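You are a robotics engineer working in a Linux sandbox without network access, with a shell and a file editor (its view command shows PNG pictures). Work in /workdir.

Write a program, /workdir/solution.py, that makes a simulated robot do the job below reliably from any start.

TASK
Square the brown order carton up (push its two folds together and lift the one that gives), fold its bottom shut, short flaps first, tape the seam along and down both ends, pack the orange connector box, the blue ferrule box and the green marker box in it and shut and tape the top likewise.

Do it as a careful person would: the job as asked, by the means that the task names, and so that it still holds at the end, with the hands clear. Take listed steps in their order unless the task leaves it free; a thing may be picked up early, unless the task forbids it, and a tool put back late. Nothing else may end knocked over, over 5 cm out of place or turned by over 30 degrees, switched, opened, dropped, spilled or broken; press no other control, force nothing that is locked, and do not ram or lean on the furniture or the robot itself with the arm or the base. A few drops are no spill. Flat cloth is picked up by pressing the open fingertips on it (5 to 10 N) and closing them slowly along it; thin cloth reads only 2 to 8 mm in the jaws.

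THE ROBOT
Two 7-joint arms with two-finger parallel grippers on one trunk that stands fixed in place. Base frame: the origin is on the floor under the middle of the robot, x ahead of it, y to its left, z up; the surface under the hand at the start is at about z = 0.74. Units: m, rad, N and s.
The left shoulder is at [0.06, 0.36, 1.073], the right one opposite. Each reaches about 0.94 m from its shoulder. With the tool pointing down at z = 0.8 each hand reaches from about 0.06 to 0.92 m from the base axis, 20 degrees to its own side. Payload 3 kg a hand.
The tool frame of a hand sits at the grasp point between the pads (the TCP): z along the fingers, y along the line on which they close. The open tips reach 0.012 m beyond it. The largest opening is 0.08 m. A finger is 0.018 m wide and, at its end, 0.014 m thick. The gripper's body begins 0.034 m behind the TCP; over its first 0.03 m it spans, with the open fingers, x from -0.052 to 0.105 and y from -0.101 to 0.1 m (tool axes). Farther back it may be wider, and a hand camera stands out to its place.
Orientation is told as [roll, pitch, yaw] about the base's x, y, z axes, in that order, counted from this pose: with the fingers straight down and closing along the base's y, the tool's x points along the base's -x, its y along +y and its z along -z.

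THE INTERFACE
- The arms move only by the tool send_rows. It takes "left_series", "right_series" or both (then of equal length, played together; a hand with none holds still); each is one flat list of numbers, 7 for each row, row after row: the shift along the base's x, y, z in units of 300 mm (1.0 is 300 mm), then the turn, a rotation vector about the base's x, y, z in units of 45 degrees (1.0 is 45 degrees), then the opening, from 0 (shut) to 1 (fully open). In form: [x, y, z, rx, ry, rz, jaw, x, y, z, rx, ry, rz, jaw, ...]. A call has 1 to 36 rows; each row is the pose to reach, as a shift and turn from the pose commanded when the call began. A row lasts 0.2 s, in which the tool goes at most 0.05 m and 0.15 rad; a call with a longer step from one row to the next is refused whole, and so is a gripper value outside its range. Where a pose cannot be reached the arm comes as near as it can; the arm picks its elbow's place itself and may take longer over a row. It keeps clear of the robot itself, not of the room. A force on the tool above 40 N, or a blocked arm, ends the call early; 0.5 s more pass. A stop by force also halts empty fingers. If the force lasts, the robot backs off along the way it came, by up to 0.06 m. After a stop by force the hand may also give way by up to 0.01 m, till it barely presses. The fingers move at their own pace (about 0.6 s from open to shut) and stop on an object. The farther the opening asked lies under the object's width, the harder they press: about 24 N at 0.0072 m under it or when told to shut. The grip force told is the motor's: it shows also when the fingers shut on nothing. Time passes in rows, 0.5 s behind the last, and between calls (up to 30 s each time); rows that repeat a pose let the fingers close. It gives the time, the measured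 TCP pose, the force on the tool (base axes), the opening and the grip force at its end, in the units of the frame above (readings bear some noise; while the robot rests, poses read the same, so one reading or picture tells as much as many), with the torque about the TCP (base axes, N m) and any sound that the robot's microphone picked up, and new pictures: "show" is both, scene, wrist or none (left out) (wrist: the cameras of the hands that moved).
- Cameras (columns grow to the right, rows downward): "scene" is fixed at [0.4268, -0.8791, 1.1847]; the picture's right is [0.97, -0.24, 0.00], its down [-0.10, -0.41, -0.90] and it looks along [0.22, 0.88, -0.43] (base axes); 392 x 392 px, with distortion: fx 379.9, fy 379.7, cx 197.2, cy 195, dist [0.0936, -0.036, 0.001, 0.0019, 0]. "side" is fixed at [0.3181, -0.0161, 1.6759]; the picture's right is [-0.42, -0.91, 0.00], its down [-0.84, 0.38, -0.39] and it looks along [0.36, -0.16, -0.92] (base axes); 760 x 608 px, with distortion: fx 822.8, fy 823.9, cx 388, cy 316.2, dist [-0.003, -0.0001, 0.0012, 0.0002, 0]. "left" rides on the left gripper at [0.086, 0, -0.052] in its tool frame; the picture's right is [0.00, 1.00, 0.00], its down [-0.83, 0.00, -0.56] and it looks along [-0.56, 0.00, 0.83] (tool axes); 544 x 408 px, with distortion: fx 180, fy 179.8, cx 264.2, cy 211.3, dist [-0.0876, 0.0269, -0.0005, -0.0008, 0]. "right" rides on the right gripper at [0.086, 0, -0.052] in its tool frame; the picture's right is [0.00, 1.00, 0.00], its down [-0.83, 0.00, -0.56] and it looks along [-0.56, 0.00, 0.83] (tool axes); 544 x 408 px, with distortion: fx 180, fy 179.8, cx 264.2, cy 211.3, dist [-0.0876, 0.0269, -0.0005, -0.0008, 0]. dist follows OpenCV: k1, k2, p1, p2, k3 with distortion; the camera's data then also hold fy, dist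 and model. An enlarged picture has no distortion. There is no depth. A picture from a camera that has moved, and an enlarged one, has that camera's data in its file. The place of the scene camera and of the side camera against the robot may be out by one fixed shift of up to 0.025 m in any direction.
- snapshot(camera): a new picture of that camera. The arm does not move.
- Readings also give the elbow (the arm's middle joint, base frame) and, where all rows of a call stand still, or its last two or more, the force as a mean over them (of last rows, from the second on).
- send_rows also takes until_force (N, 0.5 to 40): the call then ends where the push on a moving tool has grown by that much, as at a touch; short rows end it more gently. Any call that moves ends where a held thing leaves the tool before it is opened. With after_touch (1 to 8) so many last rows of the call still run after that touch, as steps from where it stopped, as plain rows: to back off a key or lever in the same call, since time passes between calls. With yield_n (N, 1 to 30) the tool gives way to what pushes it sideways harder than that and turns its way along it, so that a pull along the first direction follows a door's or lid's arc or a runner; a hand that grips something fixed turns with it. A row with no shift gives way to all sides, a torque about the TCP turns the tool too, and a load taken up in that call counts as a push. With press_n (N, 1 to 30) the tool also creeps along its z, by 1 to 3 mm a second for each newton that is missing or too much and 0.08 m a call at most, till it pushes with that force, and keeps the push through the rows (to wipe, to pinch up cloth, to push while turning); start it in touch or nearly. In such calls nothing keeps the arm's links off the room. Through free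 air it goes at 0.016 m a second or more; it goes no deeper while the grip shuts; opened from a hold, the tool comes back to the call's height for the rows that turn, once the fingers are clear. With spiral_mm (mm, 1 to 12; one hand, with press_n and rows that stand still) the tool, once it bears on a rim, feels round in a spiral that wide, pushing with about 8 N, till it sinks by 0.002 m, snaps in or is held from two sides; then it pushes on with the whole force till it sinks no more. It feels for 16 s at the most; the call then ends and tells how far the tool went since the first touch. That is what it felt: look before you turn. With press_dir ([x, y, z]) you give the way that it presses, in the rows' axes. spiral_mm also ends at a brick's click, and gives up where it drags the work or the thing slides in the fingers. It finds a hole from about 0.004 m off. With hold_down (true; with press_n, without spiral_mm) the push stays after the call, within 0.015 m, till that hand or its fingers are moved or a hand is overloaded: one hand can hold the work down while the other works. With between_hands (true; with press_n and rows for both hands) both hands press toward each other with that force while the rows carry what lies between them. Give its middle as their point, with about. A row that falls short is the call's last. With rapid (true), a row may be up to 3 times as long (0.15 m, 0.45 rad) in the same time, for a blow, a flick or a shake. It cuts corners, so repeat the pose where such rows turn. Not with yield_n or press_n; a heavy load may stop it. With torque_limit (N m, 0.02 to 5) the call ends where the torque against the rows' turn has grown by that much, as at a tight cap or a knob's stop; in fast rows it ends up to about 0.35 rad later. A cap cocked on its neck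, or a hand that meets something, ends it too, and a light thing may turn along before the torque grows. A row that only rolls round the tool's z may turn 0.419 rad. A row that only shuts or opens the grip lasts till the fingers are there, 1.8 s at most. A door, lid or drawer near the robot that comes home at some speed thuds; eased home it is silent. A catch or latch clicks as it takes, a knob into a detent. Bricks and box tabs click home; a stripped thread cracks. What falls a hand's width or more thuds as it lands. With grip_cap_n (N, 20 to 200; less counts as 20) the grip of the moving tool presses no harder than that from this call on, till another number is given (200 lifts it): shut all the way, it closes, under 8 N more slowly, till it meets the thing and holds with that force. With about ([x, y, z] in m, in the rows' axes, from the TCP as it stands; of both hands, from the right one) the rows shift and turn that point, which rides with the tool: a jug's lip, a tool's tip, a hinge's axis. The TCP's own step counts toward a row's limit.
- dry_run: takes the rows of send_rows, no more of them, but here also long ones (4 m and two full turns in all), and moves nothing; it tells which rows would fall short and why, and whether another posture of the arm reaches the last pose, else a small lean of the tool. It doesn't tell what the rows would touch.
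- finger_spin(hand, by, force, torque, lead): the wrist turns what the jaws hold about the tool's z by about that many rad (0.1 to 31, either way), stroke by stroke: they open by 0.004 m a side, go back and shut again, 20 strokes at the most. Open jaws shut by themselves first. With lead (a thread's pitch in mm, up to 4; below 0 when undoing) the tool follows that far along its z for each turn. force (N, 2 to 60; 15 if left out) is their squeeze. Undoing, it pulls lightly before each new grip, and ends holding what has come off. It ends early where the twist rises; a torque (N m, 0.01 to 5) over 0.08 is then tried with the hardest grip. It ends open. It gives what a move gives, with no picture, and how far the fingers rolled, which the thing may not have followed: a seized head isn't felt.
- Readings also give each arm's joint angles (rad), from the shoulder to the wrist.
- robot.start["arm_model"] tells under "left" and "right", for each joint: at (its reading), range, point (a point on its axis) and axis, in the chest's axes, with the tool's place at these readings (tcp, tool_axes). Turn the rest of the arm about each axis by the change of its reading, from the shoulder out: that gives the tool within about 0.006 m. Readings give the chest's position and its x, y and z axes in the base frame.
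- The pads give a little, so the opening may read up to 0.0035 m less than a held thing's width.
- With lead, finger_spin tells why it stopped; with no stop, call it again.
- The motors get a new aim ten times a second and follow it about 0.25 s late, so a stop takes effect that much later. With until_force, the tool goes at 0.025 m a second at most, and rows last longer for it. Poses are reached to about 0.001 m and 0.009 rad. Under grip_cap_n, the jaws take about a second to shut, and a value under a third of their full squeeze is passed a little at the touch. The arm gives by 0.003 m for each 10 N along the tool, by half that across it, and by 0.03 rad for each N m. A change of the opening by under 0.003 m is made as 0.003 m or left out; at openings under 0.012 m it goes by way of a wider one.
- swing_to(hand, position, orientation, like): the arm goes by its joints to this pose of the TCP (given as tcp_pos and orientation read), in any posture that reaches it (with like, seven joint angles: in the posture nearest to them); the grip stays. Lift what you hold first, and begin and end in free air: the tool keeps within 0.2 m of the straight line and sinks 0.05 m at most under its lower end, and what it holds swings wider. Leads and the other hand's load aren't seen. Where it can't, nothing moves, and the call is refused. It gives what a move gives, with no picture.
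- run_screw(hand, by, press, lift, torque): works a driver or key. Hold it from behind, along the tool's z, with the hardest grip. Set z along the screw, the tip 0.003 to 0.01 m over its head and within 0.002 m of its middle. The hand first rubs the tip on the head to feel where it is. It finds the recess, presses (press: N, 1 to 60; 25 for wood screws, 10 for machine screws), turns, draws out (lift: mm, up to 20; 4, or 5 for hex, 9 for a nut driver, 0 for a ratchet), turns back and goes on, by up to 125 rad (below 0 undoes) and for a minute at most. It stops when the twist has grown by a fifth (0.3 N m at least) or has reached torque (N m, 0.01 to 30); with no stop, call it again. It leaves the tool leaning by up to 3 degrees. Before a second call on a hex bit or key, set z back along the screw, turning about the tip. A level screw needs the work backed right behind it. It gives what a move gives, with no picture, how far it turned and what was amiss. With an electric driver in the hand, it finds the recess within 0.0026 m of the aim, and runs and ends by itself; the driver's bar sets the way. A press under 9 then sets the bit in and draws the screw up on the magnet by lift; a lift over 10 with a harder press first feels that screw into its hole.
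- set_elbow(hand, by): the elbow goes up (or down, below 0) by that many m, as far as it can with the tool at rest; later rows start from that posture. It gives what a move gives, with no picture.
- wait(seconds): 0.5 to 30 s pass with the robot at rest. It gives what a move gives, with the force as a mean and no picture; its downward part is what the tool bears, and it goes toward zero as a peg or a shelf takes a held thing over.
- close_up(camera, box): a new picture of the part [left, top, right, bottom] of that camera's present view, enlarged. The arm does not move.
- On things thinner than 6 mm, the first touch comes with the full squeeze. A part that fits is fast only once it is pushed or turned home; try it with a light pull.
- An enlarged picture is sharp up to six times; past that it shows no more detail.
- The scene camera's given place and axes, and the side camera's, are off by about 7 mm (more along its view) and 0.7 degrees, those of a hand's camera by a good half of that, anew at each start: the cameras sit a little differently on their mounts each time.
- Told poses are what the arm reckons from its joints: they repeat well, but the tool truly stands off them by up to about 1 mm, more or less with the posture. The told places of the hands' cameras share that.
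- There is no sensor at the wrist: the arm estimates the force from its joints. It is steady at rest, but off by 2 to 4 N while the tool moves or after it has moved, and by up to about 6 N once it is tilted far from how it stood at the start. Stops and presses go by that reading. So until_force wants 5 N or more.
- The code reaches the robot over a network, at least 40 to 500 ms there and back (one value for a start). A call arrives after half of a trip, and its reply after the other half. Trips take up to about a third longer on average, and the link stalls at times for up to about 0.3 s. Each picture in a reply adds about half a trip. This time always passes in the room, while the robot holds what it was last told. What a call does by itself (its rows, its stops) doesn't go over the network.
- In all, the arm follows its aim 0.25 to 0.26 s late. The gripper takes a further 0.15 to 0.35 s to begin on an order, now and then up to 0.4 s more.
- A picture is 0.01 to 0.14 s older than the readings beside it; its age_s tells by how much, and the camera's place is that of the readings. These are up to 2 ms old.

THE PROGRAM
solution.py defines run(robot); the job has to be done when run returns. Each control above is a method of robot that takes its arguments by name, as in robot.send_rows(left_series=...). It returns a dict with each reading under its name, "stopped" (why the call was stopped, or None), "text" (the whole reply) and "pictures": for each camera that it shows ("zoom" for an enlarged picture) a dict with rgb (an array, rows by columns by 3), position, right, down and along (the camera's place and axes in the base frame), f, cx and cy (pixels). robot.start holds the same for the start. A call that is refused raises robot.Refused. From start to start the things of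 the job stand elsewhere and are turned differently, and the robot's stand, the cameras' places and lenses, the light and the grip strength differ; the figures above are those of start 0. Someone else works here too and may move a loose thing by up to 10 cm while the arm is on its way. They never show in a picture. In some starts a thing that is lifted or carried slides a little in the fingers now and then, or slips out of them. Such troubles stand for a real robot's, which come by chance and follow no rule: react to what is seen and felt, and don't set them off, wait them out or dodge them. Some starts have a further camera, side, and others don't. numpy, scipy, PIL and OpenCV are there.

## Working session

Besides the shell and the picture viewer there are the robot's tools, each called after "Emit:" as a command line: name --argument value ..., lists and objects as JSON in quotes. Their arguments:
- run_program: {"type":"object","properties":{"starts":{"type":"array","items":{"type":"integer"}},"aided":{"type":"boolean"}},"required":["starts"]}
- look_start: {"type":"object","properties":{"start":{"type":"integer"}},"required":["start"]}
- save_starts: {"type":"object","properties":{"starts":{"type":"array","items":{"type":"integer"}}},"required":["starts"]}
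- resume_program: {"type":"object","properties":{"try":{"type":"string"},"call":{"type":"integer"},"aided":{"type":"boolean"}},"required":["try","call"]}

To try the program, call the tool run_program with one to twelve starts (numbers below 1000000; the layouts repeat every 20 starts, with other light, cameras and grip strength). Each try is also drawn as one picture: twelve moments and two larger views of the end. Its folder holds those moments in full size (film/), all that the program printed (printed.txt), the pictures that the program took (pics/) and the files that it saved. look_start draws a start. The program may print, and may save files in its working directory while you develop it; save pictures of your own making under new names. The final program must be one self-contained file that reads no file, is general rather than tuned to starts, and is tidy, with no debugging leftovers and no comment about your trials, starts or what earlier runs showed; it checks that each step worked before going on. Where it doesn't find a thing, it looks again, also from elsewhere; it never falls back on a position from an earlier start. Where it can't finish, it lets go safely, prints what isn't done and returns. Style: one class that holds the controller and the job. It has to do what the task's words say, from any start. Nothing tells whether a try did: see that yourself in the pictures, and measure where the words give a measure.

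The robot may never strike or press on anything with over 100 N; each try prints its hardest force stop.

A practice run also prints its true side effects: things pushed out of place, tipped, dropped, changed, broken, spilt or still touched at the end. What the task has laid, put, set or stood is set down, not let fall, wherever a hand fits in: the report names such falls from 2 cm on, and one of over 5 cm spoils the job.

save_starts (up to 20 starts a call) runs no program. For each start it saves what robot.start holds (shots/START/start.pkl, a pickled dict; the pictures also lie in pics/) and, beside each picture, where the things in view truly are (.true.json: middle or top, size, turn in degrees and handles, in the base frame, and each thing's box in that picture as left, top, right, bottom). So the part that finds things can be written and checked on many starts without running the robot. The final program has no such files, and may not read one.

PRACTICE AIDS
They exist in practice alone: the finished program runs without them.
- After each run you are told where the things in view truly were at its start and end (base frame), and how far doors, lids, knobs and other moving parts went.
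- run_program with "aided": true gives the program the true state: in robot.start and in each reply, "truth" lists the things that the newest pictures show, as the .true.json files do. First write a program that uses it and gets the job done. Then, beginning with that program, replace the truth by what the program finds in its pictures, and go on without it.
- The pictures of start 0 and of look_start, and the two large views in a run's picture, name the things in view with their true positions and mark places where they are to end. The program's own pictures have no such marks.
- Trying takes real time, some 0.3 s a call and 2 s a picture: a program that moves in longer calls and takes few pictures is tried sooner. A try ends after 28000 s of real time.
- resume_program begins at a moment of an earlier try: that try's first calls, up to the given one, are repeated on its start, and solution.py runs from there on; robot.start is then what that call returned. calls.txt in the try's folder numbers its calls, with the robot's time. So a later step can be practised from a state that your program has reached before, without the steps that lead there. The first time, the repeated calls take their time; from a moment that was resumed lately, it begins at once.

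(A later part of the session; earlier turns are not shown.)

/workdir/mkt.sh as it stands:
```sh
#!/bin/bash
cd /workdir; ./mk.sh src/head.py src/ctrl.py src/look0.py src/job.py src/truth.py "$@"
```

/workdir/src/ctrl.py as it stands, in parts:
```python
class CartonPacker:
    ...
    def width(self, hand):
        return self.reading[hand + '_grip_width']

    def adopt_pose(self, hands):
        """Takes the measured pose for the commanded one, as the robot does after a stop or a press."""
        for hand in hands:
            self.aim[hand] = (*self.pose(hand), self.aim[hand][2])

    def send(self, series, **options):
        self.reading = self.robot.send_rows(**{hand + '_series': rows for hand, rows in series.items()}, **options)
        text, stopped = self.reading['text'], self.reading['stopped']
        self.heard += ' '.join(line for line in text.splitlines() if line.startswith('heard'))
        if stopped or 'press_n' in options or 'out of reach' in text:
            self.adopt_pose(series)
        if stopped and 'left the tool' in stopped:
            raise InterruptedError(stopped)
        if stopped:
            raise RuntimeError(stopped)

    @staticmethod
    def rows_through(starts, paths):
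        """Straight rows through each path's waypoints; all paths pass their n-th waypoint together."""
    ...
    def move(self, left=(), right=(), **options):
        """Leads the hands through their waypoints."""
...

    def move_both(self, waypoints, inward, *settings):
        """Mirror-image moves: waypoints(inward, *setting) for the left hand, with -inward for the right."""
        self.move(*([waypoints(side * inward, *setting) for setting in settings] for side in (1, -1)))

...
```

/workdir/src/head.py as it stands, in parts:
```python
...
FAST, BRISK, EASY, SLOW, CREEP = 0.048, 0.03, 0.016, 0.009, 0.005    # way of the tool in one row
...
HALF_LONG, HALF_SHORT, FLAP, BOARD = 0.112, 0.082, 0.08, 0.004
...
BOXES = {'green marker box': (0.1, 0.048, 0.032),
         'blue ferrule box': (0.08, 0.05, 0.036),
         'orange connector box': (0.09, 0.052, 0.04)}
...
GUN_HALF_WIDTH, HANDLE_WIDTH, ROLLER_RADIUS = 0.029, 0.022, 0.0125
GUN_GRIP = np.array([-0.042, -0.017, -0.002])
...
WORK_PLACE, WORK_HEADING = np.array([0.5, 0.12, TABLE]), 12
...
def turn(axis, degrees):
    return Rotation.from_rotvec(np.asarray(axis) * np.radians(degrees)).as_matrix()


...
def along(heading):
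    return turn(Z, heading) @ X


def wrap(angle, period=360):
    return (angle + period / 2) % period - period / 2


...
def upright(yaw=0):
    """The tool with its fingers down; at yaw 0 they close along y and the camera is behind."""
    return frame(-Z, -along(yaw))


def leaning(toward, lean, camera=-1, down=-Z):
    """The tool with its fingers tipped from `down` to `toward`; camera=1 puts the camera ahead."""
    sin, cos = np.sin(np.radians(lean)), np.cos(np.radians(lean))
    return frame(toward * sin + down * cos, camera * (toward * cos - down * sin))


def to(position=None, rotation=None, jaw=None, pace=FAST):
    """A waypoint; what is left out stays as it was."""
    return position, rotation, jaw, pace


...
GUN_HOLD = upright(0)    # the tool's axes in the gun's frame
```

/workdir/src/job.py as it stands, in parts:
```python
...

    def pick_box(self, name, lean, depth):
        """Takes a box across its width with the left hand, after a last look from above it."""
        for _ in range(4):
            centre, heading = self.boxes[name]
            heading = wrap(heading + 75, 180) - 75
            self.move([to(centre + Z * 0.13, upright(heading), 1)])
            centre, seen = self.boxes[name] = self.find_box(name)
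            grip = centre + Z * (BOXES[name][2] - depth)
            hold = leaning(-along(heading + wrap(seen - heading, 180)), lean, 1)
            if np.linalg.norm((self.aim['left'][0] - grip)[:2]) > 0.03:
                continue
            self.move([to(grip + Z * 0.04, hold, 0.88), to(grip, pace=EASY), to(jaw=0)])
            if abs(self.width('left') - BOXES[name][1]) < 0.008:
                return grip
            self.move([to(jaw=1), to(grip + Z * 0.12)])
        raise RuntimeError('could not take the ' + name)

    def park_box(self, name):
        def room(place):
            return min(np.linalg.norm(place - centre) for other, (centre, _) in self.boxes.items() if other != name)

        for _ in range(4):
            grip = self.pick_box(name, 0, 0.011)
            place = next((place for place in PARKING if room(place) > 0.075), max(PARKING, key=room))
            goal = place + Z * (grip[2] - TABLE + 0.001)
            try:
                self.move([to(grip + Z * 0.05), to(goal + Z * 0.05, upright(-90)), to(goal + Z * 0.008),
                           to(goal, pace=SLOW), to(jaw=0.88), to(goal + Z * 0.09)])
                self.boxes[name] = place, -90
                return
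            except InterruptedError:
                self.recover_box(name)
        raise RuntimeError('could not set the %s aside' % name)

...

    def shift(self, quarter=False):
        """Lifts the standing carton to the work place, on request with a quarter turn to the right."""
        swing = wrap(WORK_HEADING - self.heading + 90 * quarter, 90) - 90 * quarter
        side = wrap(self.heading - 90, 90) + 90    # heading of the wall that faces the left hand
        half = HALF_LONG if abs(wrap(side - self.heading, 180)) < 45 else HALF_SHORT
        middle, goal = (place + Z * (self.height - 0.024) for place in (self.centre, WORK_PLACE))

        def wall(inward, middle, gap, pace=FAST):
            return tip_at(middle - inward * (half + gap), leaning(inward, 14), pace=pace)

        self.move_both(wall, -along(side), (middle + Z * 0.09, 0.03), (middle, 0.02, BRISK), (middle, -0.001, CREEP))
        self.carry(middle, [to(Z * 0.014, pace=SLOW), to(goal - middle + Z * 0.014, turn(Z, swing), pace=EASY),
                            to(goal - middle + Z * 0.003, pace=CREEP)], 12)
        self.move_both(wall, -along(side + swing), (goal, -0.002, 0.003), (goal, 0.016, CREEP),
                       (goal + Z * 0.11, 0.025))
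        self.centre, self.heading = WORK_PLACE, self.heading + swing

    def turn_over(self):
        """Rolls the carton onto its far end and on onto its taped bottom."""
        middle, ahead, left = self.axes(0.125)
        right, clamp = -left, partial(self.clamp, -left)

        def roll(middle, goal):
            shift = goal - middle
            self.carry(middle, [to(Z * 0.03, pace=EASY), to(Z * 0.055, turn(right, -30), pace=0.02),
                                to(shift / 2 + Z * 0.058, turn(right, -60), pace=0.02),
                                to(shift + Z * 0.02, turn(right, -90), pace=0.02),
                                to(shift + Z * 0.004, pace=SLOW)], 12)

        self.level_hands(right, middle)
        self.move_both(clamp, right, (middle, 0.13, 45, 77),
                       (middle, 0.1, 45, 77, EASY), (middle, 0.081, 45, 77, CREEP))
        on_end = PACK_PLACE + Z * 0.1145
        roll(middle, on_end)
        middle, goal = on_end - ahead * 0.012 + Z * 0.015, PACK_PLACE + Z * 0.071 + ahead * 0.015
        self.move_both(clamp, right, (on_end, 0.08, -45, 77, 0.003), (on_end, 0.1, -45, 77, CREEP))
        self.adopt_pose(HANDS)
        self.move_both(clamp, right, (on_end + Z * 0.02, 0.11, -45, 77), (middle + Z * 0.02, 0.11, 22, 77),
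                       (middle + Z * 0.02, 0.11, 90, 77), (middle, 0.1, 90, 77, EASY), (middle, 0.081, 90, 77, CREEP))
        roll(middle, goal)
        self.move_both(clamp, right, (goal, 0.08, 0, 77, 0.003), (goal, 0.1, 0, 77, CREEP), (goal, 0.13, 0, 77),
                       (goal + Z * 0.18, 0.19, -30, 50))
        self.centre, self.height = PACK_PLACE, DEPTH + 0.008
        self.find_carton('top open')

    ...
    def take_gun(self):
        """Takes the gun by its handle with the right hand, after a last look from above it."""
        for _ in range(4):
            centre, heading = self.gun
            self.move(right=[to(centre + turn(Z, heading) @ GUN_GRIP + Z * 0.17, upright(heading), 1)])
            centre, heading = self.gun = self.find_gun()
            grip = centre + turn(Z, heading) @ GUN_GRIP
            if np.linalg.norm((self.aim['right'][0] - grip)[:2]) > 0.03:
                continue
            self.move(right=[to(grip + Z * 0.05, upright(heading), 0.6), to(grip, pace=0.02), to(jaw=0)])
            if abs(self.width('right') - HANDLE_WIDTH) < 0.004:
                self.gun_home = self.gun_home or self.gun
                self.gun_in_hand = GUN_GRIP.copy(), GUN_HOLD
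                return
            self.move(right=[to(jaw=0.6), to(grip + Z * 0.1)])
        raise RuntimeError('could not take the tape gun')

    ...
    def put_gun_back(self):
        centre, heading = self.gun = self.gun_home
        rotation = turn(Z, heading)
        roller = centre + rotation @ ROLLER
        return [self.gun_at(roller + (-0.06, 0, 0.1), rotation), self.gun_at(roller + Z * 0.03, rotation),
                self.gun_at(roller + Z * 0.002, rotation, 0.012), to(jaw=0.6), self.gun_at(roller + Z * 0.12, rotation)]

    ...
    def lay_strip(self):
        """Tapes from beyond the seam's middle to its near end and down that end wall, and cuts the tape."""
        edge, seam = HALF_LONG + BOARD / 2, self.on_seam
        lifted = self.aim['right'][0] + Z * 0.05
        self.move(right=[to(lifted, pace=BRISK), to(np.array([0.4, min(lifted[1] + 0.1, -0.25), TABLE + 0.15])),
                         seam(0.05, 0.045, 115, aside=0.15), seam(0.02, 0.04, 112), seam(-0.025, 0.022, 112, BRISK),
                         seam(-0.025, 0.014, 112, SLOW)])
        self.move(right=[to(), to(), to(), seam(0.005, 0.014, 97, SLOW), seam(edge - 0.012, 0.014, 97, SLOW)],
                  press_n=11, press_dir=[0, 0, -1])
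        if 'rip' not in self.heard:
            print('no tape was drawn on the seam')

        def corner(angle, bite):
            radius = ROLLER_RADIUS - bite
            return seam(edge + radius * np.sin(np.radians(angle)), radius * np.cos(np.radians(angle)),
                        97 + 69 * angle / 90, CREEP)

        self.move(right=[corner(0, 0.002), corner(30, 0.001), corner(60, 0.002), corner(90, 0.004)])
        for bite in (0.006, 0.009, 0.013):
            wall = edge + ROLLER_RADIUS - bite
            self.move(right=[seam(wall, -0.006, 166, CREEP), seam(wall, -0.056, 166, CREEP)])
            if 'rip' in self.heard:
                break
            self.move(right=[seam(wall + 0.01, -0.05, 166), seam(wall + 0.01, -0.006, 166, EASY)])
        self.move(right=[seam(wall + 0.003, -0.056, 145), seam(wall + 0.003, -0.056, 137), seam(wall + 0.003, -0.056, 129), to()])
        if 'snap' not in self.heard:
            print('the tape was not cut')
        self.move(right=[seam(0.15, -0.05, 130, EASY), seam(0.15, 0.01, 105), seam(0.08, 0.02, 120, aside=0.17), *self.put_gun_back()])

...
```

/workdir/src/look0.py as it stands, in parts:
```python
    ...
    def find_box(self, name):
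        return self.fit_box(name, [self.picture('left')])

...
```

View /workdir/v.png

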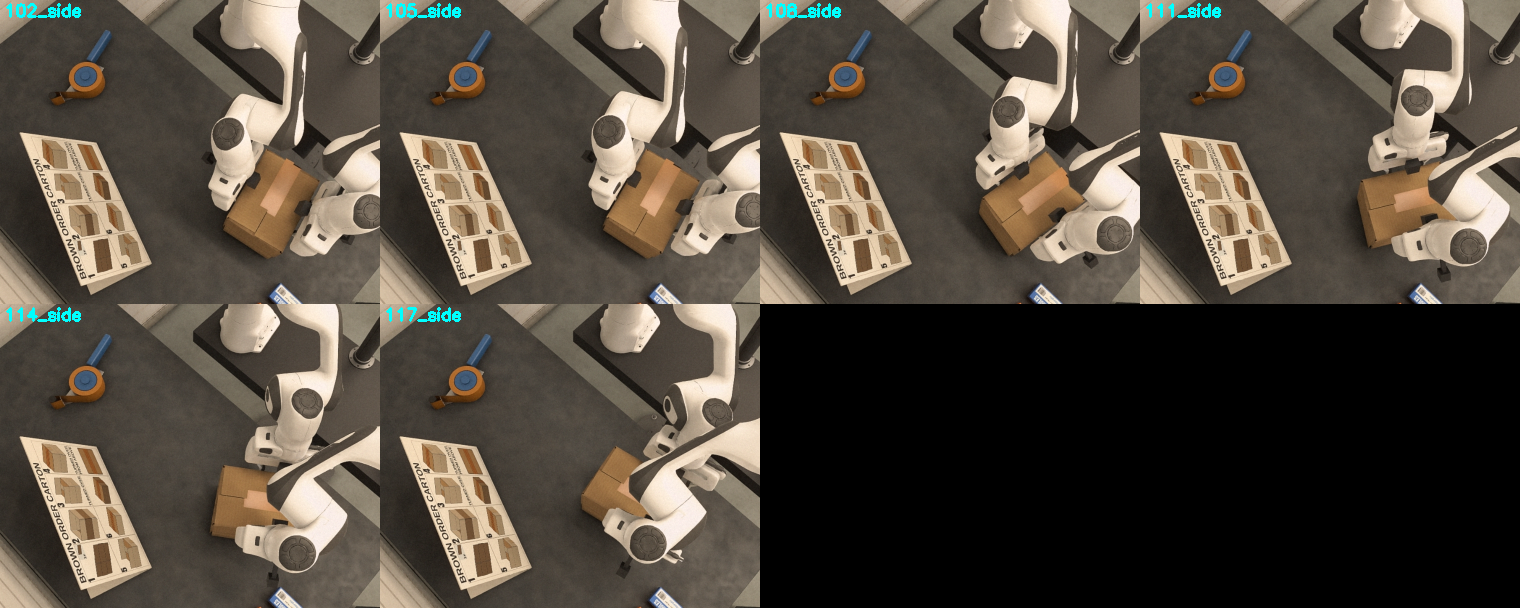

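```bash
cd /workdir && python - <<'E'
s=open('src/job.py').read()
a=s.index('    def shift(self'); b=s.index('    def turn_over')
s=s[:a]+'''    def shift(self, quarter=False):
        """Cages two opposite corners in the open fingers and slides the carton to the work place."""
        swing = wrap(WORK_HEADING - self.heading, 90) - 90 * quarter
        half = np.array([HALF_LONG, HALF_SHORT, 0]) + BOARD / 2

        def cage(signs, part, gap, rise, pace):
            rotation = turn(Z, self.heading + swing * part)
            corner = self.centre + (WORK_PLACE - self.centre) * part + rotation @ (signs * half)
            inward = -rotation @ signs / np.sqrt(2)
            return to(corner + inward * (0.031 - gap) + Z * (self.height - 0.014 + rise), leaning(inward, 0), 1, pace)

        corners = [np.array([x, y, 0]) for x in (1, -1) for y in (1, -1)]
        leftmost = max(corners, key=lambda signs: Y @ turn(Z, self.heading + swing / 2) @ (signs * half))
        self.move_both(cage, leftmost, (0, 0.03, 0.1, FAST), (0, 0.025, 0, BRISK), (0, 0.001, 0, CREEP),
                       *((part, 0.001, 0, EASY) for part in np.arange(1, 7) / 6), (1, 0.015, 0, SLOW), (1, 0.02, 0.1, FAST))
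        self.centre, self.heading = WORK_PLACE, self.heading + swing

'''+s[b:]
a=s.index('    def pick_box(self'); b=s.index('    def park_box')
s=s[:a]+'''    def pick_box(self, name, lean, depth):
        """Takes a box across its width with the left hand, looking again on the way down to it."""
        for _ in range(5):
            centre, heading = self.boxes[name]
            heading = wrap(heading + 75, 180) - 75
            self.move([to(centre + Z * 0.13, upright(heading), 1)])
            centre, seen = self.boxes[name] = self.find_box(name)
            grip = centre + Z * (BOXES[name][2] - depth)
            if np.linalg.norm((self.aim['left'][0] - grip)[:2]) > 0.03:
                continue
            self.move([to(grip + Z * (depth + 0.028), leaning(-along(heading + wrap(seen - heading, 180)), lean, 1))])
            if self.reach('left', grip):
                self.boxes[name] = self.find_box(name)
                if np.linalg.norm(self.boxes[name][0] - centre) < 0.006:
                    self.move([to(jaw=0)])
                    if abs(self.width('left') - BOXES[name][1]) < 0.008:
                        return grip
            self.move([to(jaw=1), to(grip + Z * 0.1)])
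        raise RuntimeError('could not take the ' + name)

'''+s[b:]
s=s.replace('''            self.move(right=[to(grip + Z * 0.05, upright(heading), 0.6), to(grip, pace=0.02), to(jaw=0)])
            if abs(self.width('right') - HANDLE_WIDTH) < 0.004:
                self.gun_home = self.gun_home or self.gun
                self.gun_in_hand = GUN_GRIP.copy(), GUN_HOLD
                return
''','''            self.move(right=[to(grip + Z * 0.055, upright(heading), 0.6)])
            if self.reach('right', grip):
                self.move(right=[to(jaw=0)])
                if abs(self.width('right') - HANDLE_WIDTH) < 0.004:
                    self.gun_home = self.gun_home or self.gun
                    self.gun_in_hand = GUN_GRIP.copy(), GUN_HOLD
                    return
''')
s=s.replace('''        self.move(right=[seam(0.15, -0.05, 130, EASY), seam(0.15, 0.01, 105), seam(0.08, 0.02, 120, aside=0.17), *self.put_gun_back()])''','''        self.move(right=[seam(0.15, -0.05, 130, EASY), seam(0.15, 0.01, 105), seam(0.08, 0.02, 120, aside=0.17)])
        self.adopt_pose(['right'])
        self.move(right=self.put_gun_back())''')
open('src/job.py','w').write(s)
s=open('src/ctrl.py').read()
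s=s.replace('''        if stopped:
            raise RuntimeError(stopped)

    @staticmethod
    def rows_through''','''        if stopped and 'until_force' not in options:
            raise RuntimeError(stopped)

    @staticmethod
    def rows_through''')
s=s.replace('''    def move_both(''','''    def reach(self, hand, position):
        """Goes to a position feeling its way; tells whether it got there without a touch."""
        self.move(**{hand: [to(position, pace=EASY)]}, until_force=10)
        return not self.reading['stopped']

    def move_both(''')
open('src/ctrl.py','w').write(s)
E
./mkt.sh && python dev/mock.py 17 19 12 2>&1 | cut -c1-170 | grep -E "^mock|Err|shift"
```

```text
mock 17: calls 246, t 611 swings 20 
mock 19: calls 254, t 626 swings 24 
mock 12: calls 245, t 609 swings 19 
shift right leaf -0.015 L17 #219 row 21 17 cam
shift spheres 0.015 L12 #87 row 26 l7 wr+
```

```bash
cd /workdir && cat dev/mock.py | head -150; V=shift python dev/mock.py 17 2>&1 | cut -c1-200 | grep -i shift | head -30
```

```text
"""Kinematics-only stand-in: catches crashes, joint limits and near misses before a real try."""
import warnings; warnings.simplefilter("ignore")
import sys,os,json,glob,runpy,shutil,copy
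sys.path.insert(0,'/workdir/dev')
from kin import *
TABLE=.74
LEAF={17:(.723,-.205,-90),9:(.777,-.247,-83),3:(.786,-.177,-101),16:(.8,-.28,-90),13:(.823,-.071,-95),10:(.857,-.126,-85)}
def leafd(P,L):
    Q=(P-A(L[0],L[1],TABLE))@rz(L[2]+90); x=np.abs(Q[:,0]); h=Q[:,2]
    t=np.clip(((x-.096)*-.096+h*.265)/(.096**2+.265**2),0,1); d=np.hypot(x-(.096-.096*t),h-.265*t)
    ins=(x<.096-.362*h); d=np.where(ins,-d,d); b=np.abs(Q[:,1])-.21
    return np.where((d>0)&(b>0),np.hypot(d,b),np.maximum(d,b))
def spheres(h,q,gun):
    p,R,P,AX=ARM[h].fk(q); T=lambda *a:p+R@A(*a); g=lambda *a:p+R@R0@(A(*a)-A(-.042,-.017,0))
    S=[(P[3]+(P[4]-P[3])*t,.065,'fore') for t in(0,.3,.6)]+[(P[4],.06,'wr'),(P[4]+AX[5]*.07,.055,'wr+'),(P[4]-AX[5]*.07,.055,'wr-'),(T(0,0,-.26),.05,'l7'),(T(0,0,-.2),.05,'l7'),(T(0,0,-.14),.046,'fl')]
    S+=[(T(0,y,z),.024,'body') for y in(-.08,-.03,.03,.08) for z in(-.058,-.09)]+[(T(.1,0,-.062),.014,'cam'),(T(0,.047,0),.009,'tip'),(T(0,-.047,0),.009,'tip')]
    if gun: S+=[(g(.033,.01,0),.053,'roll'),(g(-.14,-.017,0),.02,'tail'),(g(-.1,-.017,0),.02,'tail'),(g(.14,-.05,0),.025,'nose'),(g(.14,0,0),.025,'nose')]
    return np.array([s[0] for s in S]),np.array([s[1] for s in S]),[s[2] for s in S]
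ALL={}
class Refused(Exception): pass
class Mock:
    Refused=Refused
    def __init__(s,n):
        s.start=pickle.load(open('/workdir/shots/%d/start.pkl'%(n%20),'rb')); s.lay=n%20
        th={}
        for f in glob.glob('/workdir/shots/%d/pics/*.true.json'%(n%20)):
            for t in json.load(open(f))['things']: th[t['name']]=t
        s.start['truth']=list(th.values()); s.load(s.start); s.pics=s.start['pictures']; s.n=0
    def load(s,r):
        s.r={k:copy.copy(v) for k,v in r.items() if k not in('pictures','truth')}
        s.q={h:np.array(r[h+'_joint angles']) for h in ARM}
        s.pose={h:(np.array(r[h+'_tcp_pos']),Rot.from_euler('xyz',r[h+'_orientation']).as_matrix()@R0) for h in ARM}
    def out(s,dt=0,pics={}):
        s.r['t']+=dt; s.r['text']='heard: rip snap'; s.r['stopped']=None; s.n+=1
        for h in ARM:
            p,R=s.pose[h]; s.r[h+'_tcp_pos']=list(p); s.r[h+'_orientation']=list(Rot.from_matrix(R@R0.T).as_euler('xyz')); s.r[h+'_joint angles']=list(s.q[h])
        return dict(s.r,pictures=pics)
    def label(s):
        f=sys._getframe(2); out=[]
        while f and len(out)<2:
            n=f.f_code.co_name
            if n not in('move','move_both','carry','send','run','call','<module>'): out.append(n)
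            f=f.f_back
        return '<'.join(out)
    def send_rows(s,**kw):
        ser={h:np.array(kw[h+'_series']).reshape(-1,7) for h in ARM if h+'_series' in kw}; n=len(next(iter(ser.values())))
        assert n<=36,'too many rows'; base=dict(s.pose); W={}; lab=s.label()
        def bad(k,v,lim,*info):
            if v<lim and v<W.get(k,(9,))[0]: W[k]=(v,)+info
        for i in range(n):
            for h,rows in ser.items():
                r=rows[i]; dR=Rot.from_rotvec(r[3:6]*np.pi/4).as_matrix(); p=base[h][0]+r[:3]*.3; R=dR@base[h][1]
                if 'about' in kw: M=base['right'][0]+kw['about']; p=M+r[:3]*.3+dR@(base[h][0]-M)
                assert np.linalg.norm(p-s.pose[h][0])<.0501 and np.linalg.norm(rv(R@s.pose[h][1].T))<.1501 and 0<=r[6]<=1,'row too long'
                s.q[h],e=ARM[h].ik(p,R,s.q[h],ns=.1); s.pose[h]=(p,R); s.r[h+"_grip_width"]=r[6]*.08 if r[6] else(.049 if h=='left' else .022)
                bad(h+' margin',ARM[h].margin(s.q[h]) if e<1e-3 else -e,.12,i,s.q[h].round(1),p.round(2))
            S={h:spheres(h,s.q[h],h=='right' and s.r['right_grip_width']==.022 and 'flat' not in lab) for h in ARM}
            for h in ser:
                P,r,nm=S[h]
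                for k,L in LEAF.items():
                    if k==s.lay or not any(w in lab for w in('survey','flat','box','gun','clear')) and 'strip' not in lab or ('strip' in lab and P[-1,1]>-.1):
                        d=leafd(P,L)-r; bad(h+' leaf',d.min(),.025,i,k,nm[d.argmin()])
                d=np.where([k in('tip','roll','nose','tail') for k in nm],9,P[:,2]-r-TABLE); bad(h+' table',d.min(),.008,i,nm[d.argmin()])
                d=np.hypot(P[:,0]+.05,P[:,1])-.025-r; bad(h+' mast',d.min(),.03,i,nm[d.argmin()])
                bad(h+' elbow',ARM[h].fk(s.q[h])[2][3][2]-1,.17,i,s.q[h].round(1))
            D=np.linalg.norm(S['left'][0][:,None]-S['right'][0][None],axis=2)-S['left'][1][:,None]-S['right'][1][None]; a,b=np.unravel_index(D.argmin(),D.shape)
            bad('spheres',D.min(),.03,i,S['left'][2][a],S['right'][2][b])
            g=gap(s.q['left'],s.q['right']); bad('arms',g[0],.03,i,*g[1:])
        for k,w in W.items():
            key=(lab.split('<')[0],k)
            if w[0]<ALL.get(key,(9,))[0]: ALL[key]=(w[0],'L%d #%d row %s'%(s.lay,s.n+1,' '.join(map(str,w[1:]))))
        if os.environ.get('V') and os.environ['V'] in lab: sys.stdout.write('#%d %s %s\n'%(s.n+1,lab,' '.join(h[0]+str(s.q[h].round(1)) for h in ser)))
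        return s.out(n*.2+.8)
    def swing_to(s,hand,position,orientation,like=None):
        R=Rot.from_euler('xyz',orientation).as_matrix()@R0; p=np.array(position)
        q,e=ARM[hand].ik(p,R,np.array(like) if like else s.q[hand],it=100,ns=0)
        for _ in range(15 if like else 0): q,e=ARM[hand].ik(p,R,q+.4*(np.array(like)-q))
        s.swings=getattr(s,'swings',0)+1; q0=s.q[hand]; s.q[hand]=q; s.pose[hand]=(p,R)
        if os.environ.get('V') and os.environ['V'] in s.label(): sys.stdout.write('#%d swing %s %s %s\n'%(s.n+1,hand,q0.round(1),q.round(1)))
        if e>1e-3: sys.stdout.write('MOCK swing fails\n')
        return s.out(3)
    def set_elbow(s,**kw): return s.out(2)
    def wait(s,seconds): return s.out(seconds)
    def pic(s,c):
        p=dict(s.pics.get(c,s.pics['scene']))
        if c in ARM:
            t,R=s.pose[c]; p.update(position=t+R@CAM,right=R[:,1],down=R@A(-.83,0,-.56),along=R@CAMDIR)
        return p
    def snapshot(s,camera): return s.out(.3,{camera:s.pic(camera)})
    def close_up(s,camera,box): return s.out(.3,{'zoom':s.pic(camera)})
for n in map(int,sys.argv[1:]):
    d='/tmp/mock/0_start%d'%n; shutil.rmtree(d,ignore_errors=True); os.makedirs(d); os.chdir(d)
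    m=Mock(n); runpy.run_path('/workdir/solution.py')['run'](m); t=open('log.txt').read() if os.path.exists('log.txt') else ''
    sys.stdout.write('mock %d: calls %d, t %.0f swings %d %s\n'%(n,m.n,m.r['t'],getattr(m,'swings',0),t[t.index('Traceback'):] if 'Traceback' in t else '')); shutil.rmtree('rep'); shutil.rmtree('views',ignore_errors=True)
for k,v in ALL.items(): sys.stdout.write(' '.join(('%s %s %.3f %s'%(*k,*v)).split())+'\n')
#88 shift<tape l[ 0.3  0.  -0.   2.5  0.   0.6 -1.5] r[ 1.1  0.3 -0.4  2.1  0.2  0.7 -0.8]
#89 shift<tape l[ 0.3 -0.  -0.   2.3 -0.   0.9 -1.9] r[ 1.3  0.  -0.6  2.2  0.   0.9 -0.3]
#94 shift<tape l[ 0.1  0.1  0.2  2.4 -0.   0.6 -1.5] r[ 0.9  0.2 -0.2  2.2  0.1  0.7 -0.7]
#95 shift<tape l[ 0.1  0.1  0.2  2.2 -0.   0.9 -1.9] r[ 1.  -0.  -0.2  2.2 -0.   0.9 -0.2]
#185 shift<tape_half l[ 0.3  0.2 -0.   2.2  0.   0.7 -1.9] r[ 1.   0.1 -0.2  2.3  0.   0.7 -0.2]
#212 shift<tape l[ 0.1  0.2  0.2  2.5 -0.1  0.4 -1.4] r[ 1.   0.5 -0.3  2.1  0.3  0.6 -0.9]
#213 shift<tape l[-0.   0.1  0.3  2.4 -0.   0.7 -1.9] r[ 1.3  0.2 -0.5  2.3  0.1  0.7 -0.3]
#219 shift<tape l[ 0.1  0.3  0.1  2.4 -0.1  0.5 -1.4] r[ 0.9  0.4 -0.1  2.2  0.1  0.5 -0.7]
#220 shift<tape l[ 0.   0.2  0.2  2.2 -0.1  0.7 -1.8] r[ 1.   0.1 -0.2  2.3  0.   0.7 -0.2]
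shift right leaf -0.015 L17 #219 row 21 17 cam
shift spheres 0.017 L17 #88 row 26 l7 wr+
```

```bash
cd /workdir && sed -i 's/(0, 0.03, 0.1, FAST), (0, 0.025, 0, BRISK)/(0, 0.016, 0.1, FAST), (0, 0.016, 0, BRISK)/; s/(1, 0.015, 0, SLOW), (1, 0.02, 0.1, FAST))/(1, 0.012, 0, SLOW), (1, 0.016, 0.1, FAST))/' src/job.py && ./mkt.sh && python dev/mock.py 17 2>&1 | cut -c1-170 | grep -E "^mock|Err|shift"
```

```text
mock 17: calls 246, t 609 swings 20 
shift right leaf -0.008 L17 #219 row 21 17 cam
shift spheres 0.016 L17 #88 row 24 l7 wr+
```

Emit:
run_program --starts '[38,19,17,12]' --aided true

```text
start 38: the program ran to its end; ended at 376 s after 169 calls; force stops 0; side effects: none; picture: runs/042_start38/film.png
truly, at the start (base frame, m): brown order carton middle [0.549, -0.192, 0.742], turned -91.0 degrees; orange connector box middle [0.489, 0.146, 0.76], turned 115.0 degrees; brown order carton inside top [0.504, -0.191, 0.823], turned -91.0 degrees; blue ferrule box middle [0.344, 0.098, 0.758], turned -116.0 degrees; green marker box middle [0.592, 0.098, 0.756], turned -107.0 degrees; brown order carton back wall middle [0.546, -0.352, 0.751], turned to 178.0 degrees (shut 90.0, open 0.0); brown order carton back top flap middle [0.637, -0.354, 0.751], turned to 0.0 degrees (shut 90.0, open 0.0); brown order carton back bottom flap middle [0.454, -0.35, 0.751], turned to 0.0 degrees (shut 90.0, open 0.0); brown order carton front top flap middle [0.64, -0.194, 0.742], turned to 0.0 degrees (shut 90.0, open 0.0); brown order carton left wall middle [0.55, -0.162, 0.748], turned to 2.0 degrees (shut 90.0, open 0.0); brown order carton left top flap middle [0.637, -0.164, 0.748], turned to 0.0 degrees (shut 90.0, open 0.0); brown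 order carton front bottom flap middle [0.458, -0.19, 0.742], turned to 0.0 degrees (shut 90.0, open 0.0); brown order carton left bottom flap middle [0.462, -0.16, 0.748], turned to 0.0 degrees (shut 90.0, open 0.0); carton leaflet middle [0.851, -0.245, 0.873], turned -109.0 degrees; blue tape gun middle [0.535, -0.606, 0.769], turned 18.0 degrees
truly, at the end (base frame, m): brown order carton middle [0.479, 0.03, 0.792], turned -171.0 degrees; orange connector box middle [0.721, 0.325, 0.76], turned 90.0 degrees; brown order carton inside top [0.467, 0.111, 0.748], turned -171.0 degrees; blue ferrule box middle [0.64, 0.325, 0.758], turned -90.0 degrees; green marker box middle [0.8, 0.326, 0.756], turned -90.0 degrees; brown order carton left top flap middle [0.601, 0.133, 0.869], turned to -42.2 degrees (shut 90.0, open 0.0); brown order carton left wall middle [0.574, 0.128, 0.792], turned to 87.6 degrees (shut 90.0, open 0.0); brown order carton front top flap middle [0.483, 0.002, 0.872], turned to -44.1 degrees (shut 90.0, open 0.0); brown order carton left bottom flap middle [0.534, 0.12, 0.746], turned to 89.9 degrees (shut 90.0, open 0.0); brown order carton back top flap middle [0.444, 0.219, 0.872], turned to -43.8 degrees (shut 90.0, open 0.0); brown order carton back wall middle [0.448, 0.191, 0.792], turned to 92.4 degrees (shut 90.0, open 0.0); brown order carton back bottom flap middle [0.454, 0.151, 0.742], turned to 90.2 degrees (shut 90.0, open 0.0); brown order carton front bottom flap middle [0.473, 0.071, 0.742], turned to 90.2 degrees (shut 90.0, open 0.0); brown order carton right top flap middle [0.326, 0.089, 0.869], turned to -42.9 degrees (shut 90.0, open 0.0)
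truly, parts that move: brown order carton back wall turns from 90 (shut) to 0 (open) degrees: 178 at the start, 90.6 to 178 on the way, 92.4 at the end; brown order carton back top flap turns from 90 (shut) to 0 (open) degrees: 0 at the start, -44 to 1.1 on the way, -43.8 at the end; brown order carton back bottom flap turns from 90 (shut) to 0 (open) degrees: 0 at the start, -0.6 to 90.3 on the way, 90.2 at the end; brown order carton front top flap turns from 90 (shut) to 0 (open) degrees: 0 at the start, -44.4 to 1.4 on the way, -44.1 at the end; brown order carton left wall turns from 90 (shut) to 0 (open) degrees: 2 at the start, 2 to 89.4 on the way, 87.6 at the end; brown order carton left top flap turns from 90 (shut) to 0 (open) degrees: 0 at the start, -42.2 to 0 on the way, -42.2 at the end; brown order carton front bottom flap turns from 90 (shut) to 0 (open) degrees: 0 at the start, -0.4 to 90.3 on the way, 90.2 at the end; brown order carton left bottom flap turns from 90 (shut) to 0 (open) degrees: 0 at the start, 0 to 168.5 on the way, 89.9 at the end

start 19: the program ran to its end; ended at 646 s after 266 calls; force stops 0; side effects: none; picture: runs/042_start19/film.png
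truly, at the start (base frame, m): orange connector box middle [0.404, 0.239, 0.76], turned 95.0 degrees; brown order carton inside top [0.409, -0.012, 0.823], turned -10.0 degrees; blue ferrule box middle [0.719, 0.178, 0.758], turned -4.0 degrees; green marker box middle [0.567, 0.216, 0.756], turned 36.0 degrees; brown order carton back bottom flap middle [0.559, -0.085, 0.751], turned to 0.0 degrees (shut 90.0, open 0.0); brown order carton right bottom flap middle [0.589, -0.086, 0.745], turned to -0.0 degrees (shut 90.0, open 0.0); brown order carton left top flap middle [0.402, 0.124, 0.748], turned to 0.0 degrees (shut 90.0, open 0.0); brown order carton back wall middle [0.574, 0.005, 0.751], turned to 178.0 degrees (shut 90.0, open 0.0); brown order carton front top flap middle [0.432, 0.122, 0.742], turned to 0.0 degrees (shut 90.0, open 0.0); brown order carton front bottom flap middle [0.401, -0.058, 0.742], turned to 0.0 degrees (shut 90.0, open 0.0); brown order carton left bottom flap middle [0.372, -0.049, 0.748], turned to 0.0 degrees (shut 90.0, open 0.0); brown order carton right wall middle [0.604, 0.0, 0.745], turned to 2.0 degrees (shut 90.0, open 0.0); blue tape gun middle [0.507, -0.33, 0.769], turned 30.0 degrees; brown order carton left wall middle [0.387, 0.037, 0.748], turned to 2.0 degrees (shut 90.0, open 0.0); brown order carton back top flap middle [0.59, 0.095, 0.751], turned to 0.0 degrees (shut 90.0, open 0.0); brown order carton right top flap middle [0.619, 0.086, 0.745], turned to -0.0 degrees (shut 90.0, open 0.0)
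truly, at the end (base frame, m): brown order carton middle [0.479, 0.199, 0.792], turned 15.0 degrees; orange connector box middle [0.502, 0.116, 0.765], turned -75.0 degrees; brown order carton inside top [0.499, 0.12, 0.748], turned 15.0 degrees; blue ferrule box middle [0.568, 0.132, 0.765], turned 106.0 degrees; green marker box middle [0.428, 0.096, 0.763], turned -75.0 degrees; brown order carton front top flap middle [0.489, 0.16, 0.843], turned to 90.2 degrees (shut 90.0, open 0.0); brown order carton back top flap middle [0.516, 0.082, 0.843], turned to 90.2 degrees (shut 90.0, open 0.0); brown order carton left top flap middle [0.433, 0.104, 0.839], turned to 90.0 degrees (shut 90.0, open 0.0); brown order carton back wall middle [0.526, 0.042, 0.792], turned to 92.4 degrees (shut 90.0, open 0.0); brown order carton right top flap middle [0.572, 0.137, 0.839], turned to 90.0 degrees (shut 90.0, open 0.0); brown order carton left wall middle [0.394, 0.092, 0.792], turned to 87.6 degrees (shut 90.0, open 0.0); brown order carton front bottom flap middle [0.489, 0.16, 0.742], turned to 90.0 degrees (shut 90.0, open 0.0); brown order carton right wall middle [0.611, 0.149, 0.792], turned to 87.6 degrees (shut 90.0, open 0.0); brown order carton back bottom flap middle [0.516, 0.082, 0.742], turned to 90.0 degrees (shut 90.0, open 0.0); brown order carton left bottom flap middle [0.433, 0.104, 0.745], turned to 89.7 degrees (shut 90.0, open 0.0); brown order carton right bottom flap middle [0.572, 0.137, 0.745], turned to 89.7 degrees (shut 90.0, open 0.0)
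truly, parts that move: brown order carton back bottom flap turns from 90 (shut) to 0 (open) degrees: 0 at the start, -0.5 to 90.4 on the way, 90 at the end; brown order carton right bottom flap turns from 90 (shut) to 0 (open) degrees: -0 at the start, -0.1 to 166.7 on the way, 89.7 at the end; brown order carton left top flap turns from 90 (shut) to 0 (open) degrees: 0 at the start, -46 to 103.1 on the way, 90 at the end; brown order carton back wall turns from 90 (shut) to 0 (open) degrees: 178 at the start, 90.6 to 178 on the way, 92.4 at the end; brown order carton front top flap turns from 90 (shut) to 0 (open) degrees: 0 at the start, -44.2 to 90.3 on the way, 90.2 at the end; brown order carton front bottom flap turns from 90 (shut) to 0 (open) degrees: 0 at the start, -0.6 to 90.4 on the way, 90 at the end; brown order carton left bottom flap turns from 90 (shut) to 0 (open) degrees: 0 at the start, 0 to 165.4 on the way, 89.7 at the end; brown order carton right wall turns from 90 (shut) to 0 (open) degrees: 2 at the start, 2 to 89.5 on the way, 87.6 at the end

start 17: the program ran to its end; ended at 408 s after 179 calls; force stops 0; side effects: none; picture: runs/042_start17/film.png
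truly, at the start (base frame, m): brown order carton middle [0.394, -0.118, 0.742], turned -100.0 degrees; orange connector box middle [0.446, 0.136, 0.76], turned -171.0 degrees; brown order carton inside top [0.351, -0.11, 0.823], turned -100.0 degrees; blue ferrule box middle [0.326, 0.223, 0.758], turned 141.0 degrees; green marker box middle [0.649, 0.158, 0.756], turned 18.0 degrees; brown order carton back top flap middle [0.456, -0.292, 0.751], turned to 0.0 degrees (shut 90.0, open 0.0); brown order carton front top flap middle [0.484, -0.134, 0.742], turned to 0.0 degrees (shut 90.0, open 0.0); brown order carton back wall middle [0.366, -0.275, 0.751], turned to 178.0 degrees (shut 90.0, open 0.0); brown order carton left top flap middle [0.486, -0.104, 0.748], turned to 0.0 degrees (shut 90.0, open 0.0); carton leaflet middle [0.723, -0.205, 0.873], turned -90.0 degrees; brown order carton left wall middle [0.4, -0.088, 0.748], turned to 2.0 degrees (shut 90.0, open 0.0); brown order carton back bottom flap middle [0.276, -0.259, 0.751], turned to 0.0 degrees (shut 90.0, open 0.0); brown order carton front bottom flap middle [0.305, -0.102, 0.742], turned to 0.0 degrees (shut 90.0, open 0.0); brown order carton left bottom flap middle [0.314, -0.073, 0.748], turned to 0.0 degrees (shut 90.0, open 0.0); blue tape gun middle [0.454, -0.494, 0.769], turned -1.0 degrees
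truly, at the end (base frame, m): brown order carton middle [0.479, 0.031, 0.792], turned -171.0 degrees; orange connector box middle [0.723, 0.324, 0.76], turned 91.0 degrees; brown order carton inside top [0.466, 0.112, 0.748], turned -171.0 degrees; blue ferrule box middle [0.64, 0.325, 0.758], turned 90.0 degrees; green marker box middle [0.8, 0.326, 0.756], turned 90.0 degrees; brown order carton left top flap middle [0.6, 0.135, 0.869], turned to -42.8 degrees (shut 90.0, open 0.0); brown order carton left wall middle [0.573, 0.129, 0.792], turned to 87.6 degrees (shut 90.0, open 0.0); brown order carton front top flap middle [0.483, 0.003, 0.872], turned to -43.9 degrees (shut 90.0, open 0.0); brown order carton left bottom flap middle [0.533, 0.121, 0.746], turned to 90.0 degrees (shut 90.0, open 0.0); brown order carton back top flap middle [0.442, 0.22, 0.872], turned to -44.3 degrees (shut 90.0, open 0.0); carton leaflet middle [0.723, -0.205, 0.873], turned -90.0 degrees; blue tape gun middle [0.455, -0.494, 0.769], turned -1.0 degrees; brown order carton back wall middle [0.447, 0.192, 0.792], turned to 92.4 degrees (shut 90.0, open 0.0); brown order carton back bottom flap middle [0.453, 0.152, 0.742], turned to 90.2 degrees (shut 90.0, open 0.0); brown order carton front bottom flap middle [0.472, 0.072, 0.742], turned to 90.3 degrees (shut 90.0, open 0.0); brown order carton right top flap middle [0.326, 0.089, 0.869], turned to -42.3 degrees (shut 90.0, open 0.0)
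truly, parts that move: brown order carton back top flap turns from 90 (shut) to 0 (open) degrees: 0 at the start, -44.5 to 1.4 on the way, -44.3 at the end; brown order carton front top flap turns from 90 (shut) to 0 (open) degrees: 0 at the start, -44.1 to 1.3 on the way, -43.9 at the end; brown order carton back wall turns from 90 (shut) to 0 (open) degrees: 178 at the start, 90.2 to 178 on the way, 92.4 at the end; brown order carton left top flap turns from 90 (shut) to 0 (open) degrees: 0 at the start, -42.8 to 0 on the way, -42.8 at the end; brown order carton left wall turns from 90 (shut) to 0 (open) degrees: 2 at the start, 2 to 89.8 on the way, 87.6 at the end; brown order carton back bottom flap turns from 90 (shut) to 0 (open) degrees: 0 at the start, -0.1 to 90.4 on the way, 90.2 at the end; brown order carton front bottom flap turns from 90 (shut) to 0 (open) degrees: 0 at the start, 0 to 90.4 on the way, 90.3 at the end; brown order carton left bottom flap turns from 90 (shut) to 0 (open) degrees: 0 at the start, 0 to 168.2 on the way, 90 at the end

start 12: the program ran to its end; ended at 647 s after 285 calls; force stops 0; side effects: none; picture: runs/042_start12/film.png
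truly, at the start (base frame, m): brown order carton middle [0.53, -0.122, 0.742], turned -87.0 degrees; orange connector box middle [0.429, 0.093, 0.76], turned -53.0 degrees; brown order carton inside top [0.485, -0.124, 0.823], turned -87.0 degrees; blue ferrule box middle [0.574, 0.065, 0.758], turned -179.0 degrees; green marker box middle [0.735, 0.05, 0.756], turned -55.0 degrees; brown order carton back wall middle [0.537, -0.282, 0.751], turned to 178.0 degrees (shut 90.0, open 0.0); brown order carton right wall middle [0.538, -0.312, 0.745], turned to 2.0 degrees (shut 90.0, open 0.0); brown order carton back bottom flap middle [0.446, -0.286, 0.751], turned to 0.0 degrees (shut 90.0, open 0.0); brown order carton right bottom flap middle [0.451, -0.316, 0.745], turned to -0.0 degrees (shut 90.0, open 0.0); brown order carton back top flap middle [0.628, -0.278, 0.751], turned to 0.0 degrees (shut 90.0, open 0.0); blue tape gun middle [0.562, -0.501, 0.769], turned 18.0 degrees; brown order carton front bottom flap middle [0.439, -0.126, 0.742], turned to 0.0 degrees (shut 90.0, open 0.0); brown order carton left wall middle [0.528, -0.092, 0.748], turned to 2.0 degrees (shut 90.0, open 0.0); brown order carton front top flap middle [0.621, -0.118, 0.742], turned to 0.0 degrees (shut 90.0, open 0.0); brown order carton left bottom flap middle [0.441, -0.096, 0.748], turned to 0.0 degrees (shut 90.0, open 0.0); brown order carton left top flap middle [0.616, -0.088, 0.748], turned to 0.0 degrees (shut 90.0, open 0.0)
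truly, at the end (base frame, m): brown order carton middle [0.478, 0.2, 0.792], turned 14.0 degrees; orange connector box middle [0.501, 0.115, 0.765], turned 104.0 degrees; blue ferrule box middle [0.566, 0.133, 0.765], turned -76.0 degrees; green marker box middle [0.425, 0.099, 0.763], turned 104.0 degrees; brown order carton front top flap middle [0.488, 0.16, 0.843], turned to 90.2 degrees (shut 90.0, open 0.0); brown order carton back top flap middle [0.514, 0.082, 0.843], turned to 90.2 degrees (shut 90.0, open 0.0); brown order carton left top flap middle [0.431, 0.105, 0.839], turned to 89.9 degrees (shut 90.0, open 0.0); brown order carton back wall middle [0.524, 0.043, 0.792], turned to 92.2 degrees (shut 90.0, open 0.0); brown order carton left wall middle [0.392, 0.093, 0.792], turned to 87.8 degrees (shut 90.0, open 0.0); brown order carton front bottom flap middle [0.488, 0.16, 0.742], turned to 90.0 degrees (shut 90.0, open 0.0); brown order carton right wall middle [0.609, 0.149, 0.792], turned to 87.8 degrees (shut 90.0, open 0.0); brown order carton back bottom flap middle [0.514, 0.082, 0.742], turned to 90.0 degrees (shut 90.0, open 0.0); brown order carton right bottom flap middle [0.57, 0.137, 0.745], turned to 89.7 degrees (shut 90.0, open 0.0)
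truly, parts that move: brown order carton back wall turns from 90 (shut) to 0 (open) degrees: 178 at the start, 90.2 to 178 on the way, 92.2 at the end; brown order carton right wall turns from 90 (shut) to 0 (open) degrees: 2 at the start, 2 to 89.8 on the way, 87.8 at the end; brown order carton back bottom flap turns from 90 (shut) to 0 (open) degrees: 0 at the start, -0.3 to 90.3 on the way, 90 at the end; brown order carton right bottom flap turns from 90 (shut) to 0 (open) degrees: -0 at the start, -0 to 165.1 on the way, 89.7 at the end; brown order carton back top flap turns from 90 (shut) to 0 (open) degrees: 0 at the start, -44.1 to 90.3 on the way, 90.2 at the end; brown order carton front bottom flap turns from 90 (shut) to 0 (open) degrees: 0 at the start, -0.3 to 90.3 on the way, 90 at the end; brown order carton left wall turns from 90 (shut) to 0 (open) degrees: 2 at the start, 2 to 89.8 on the way, 87.8 at the end; brown order carton front top flap turns from 90 (shut) to 0 (open) degrees: 0 at the start, -44.4 to 90.3 on the way, 90.2 at the end
```

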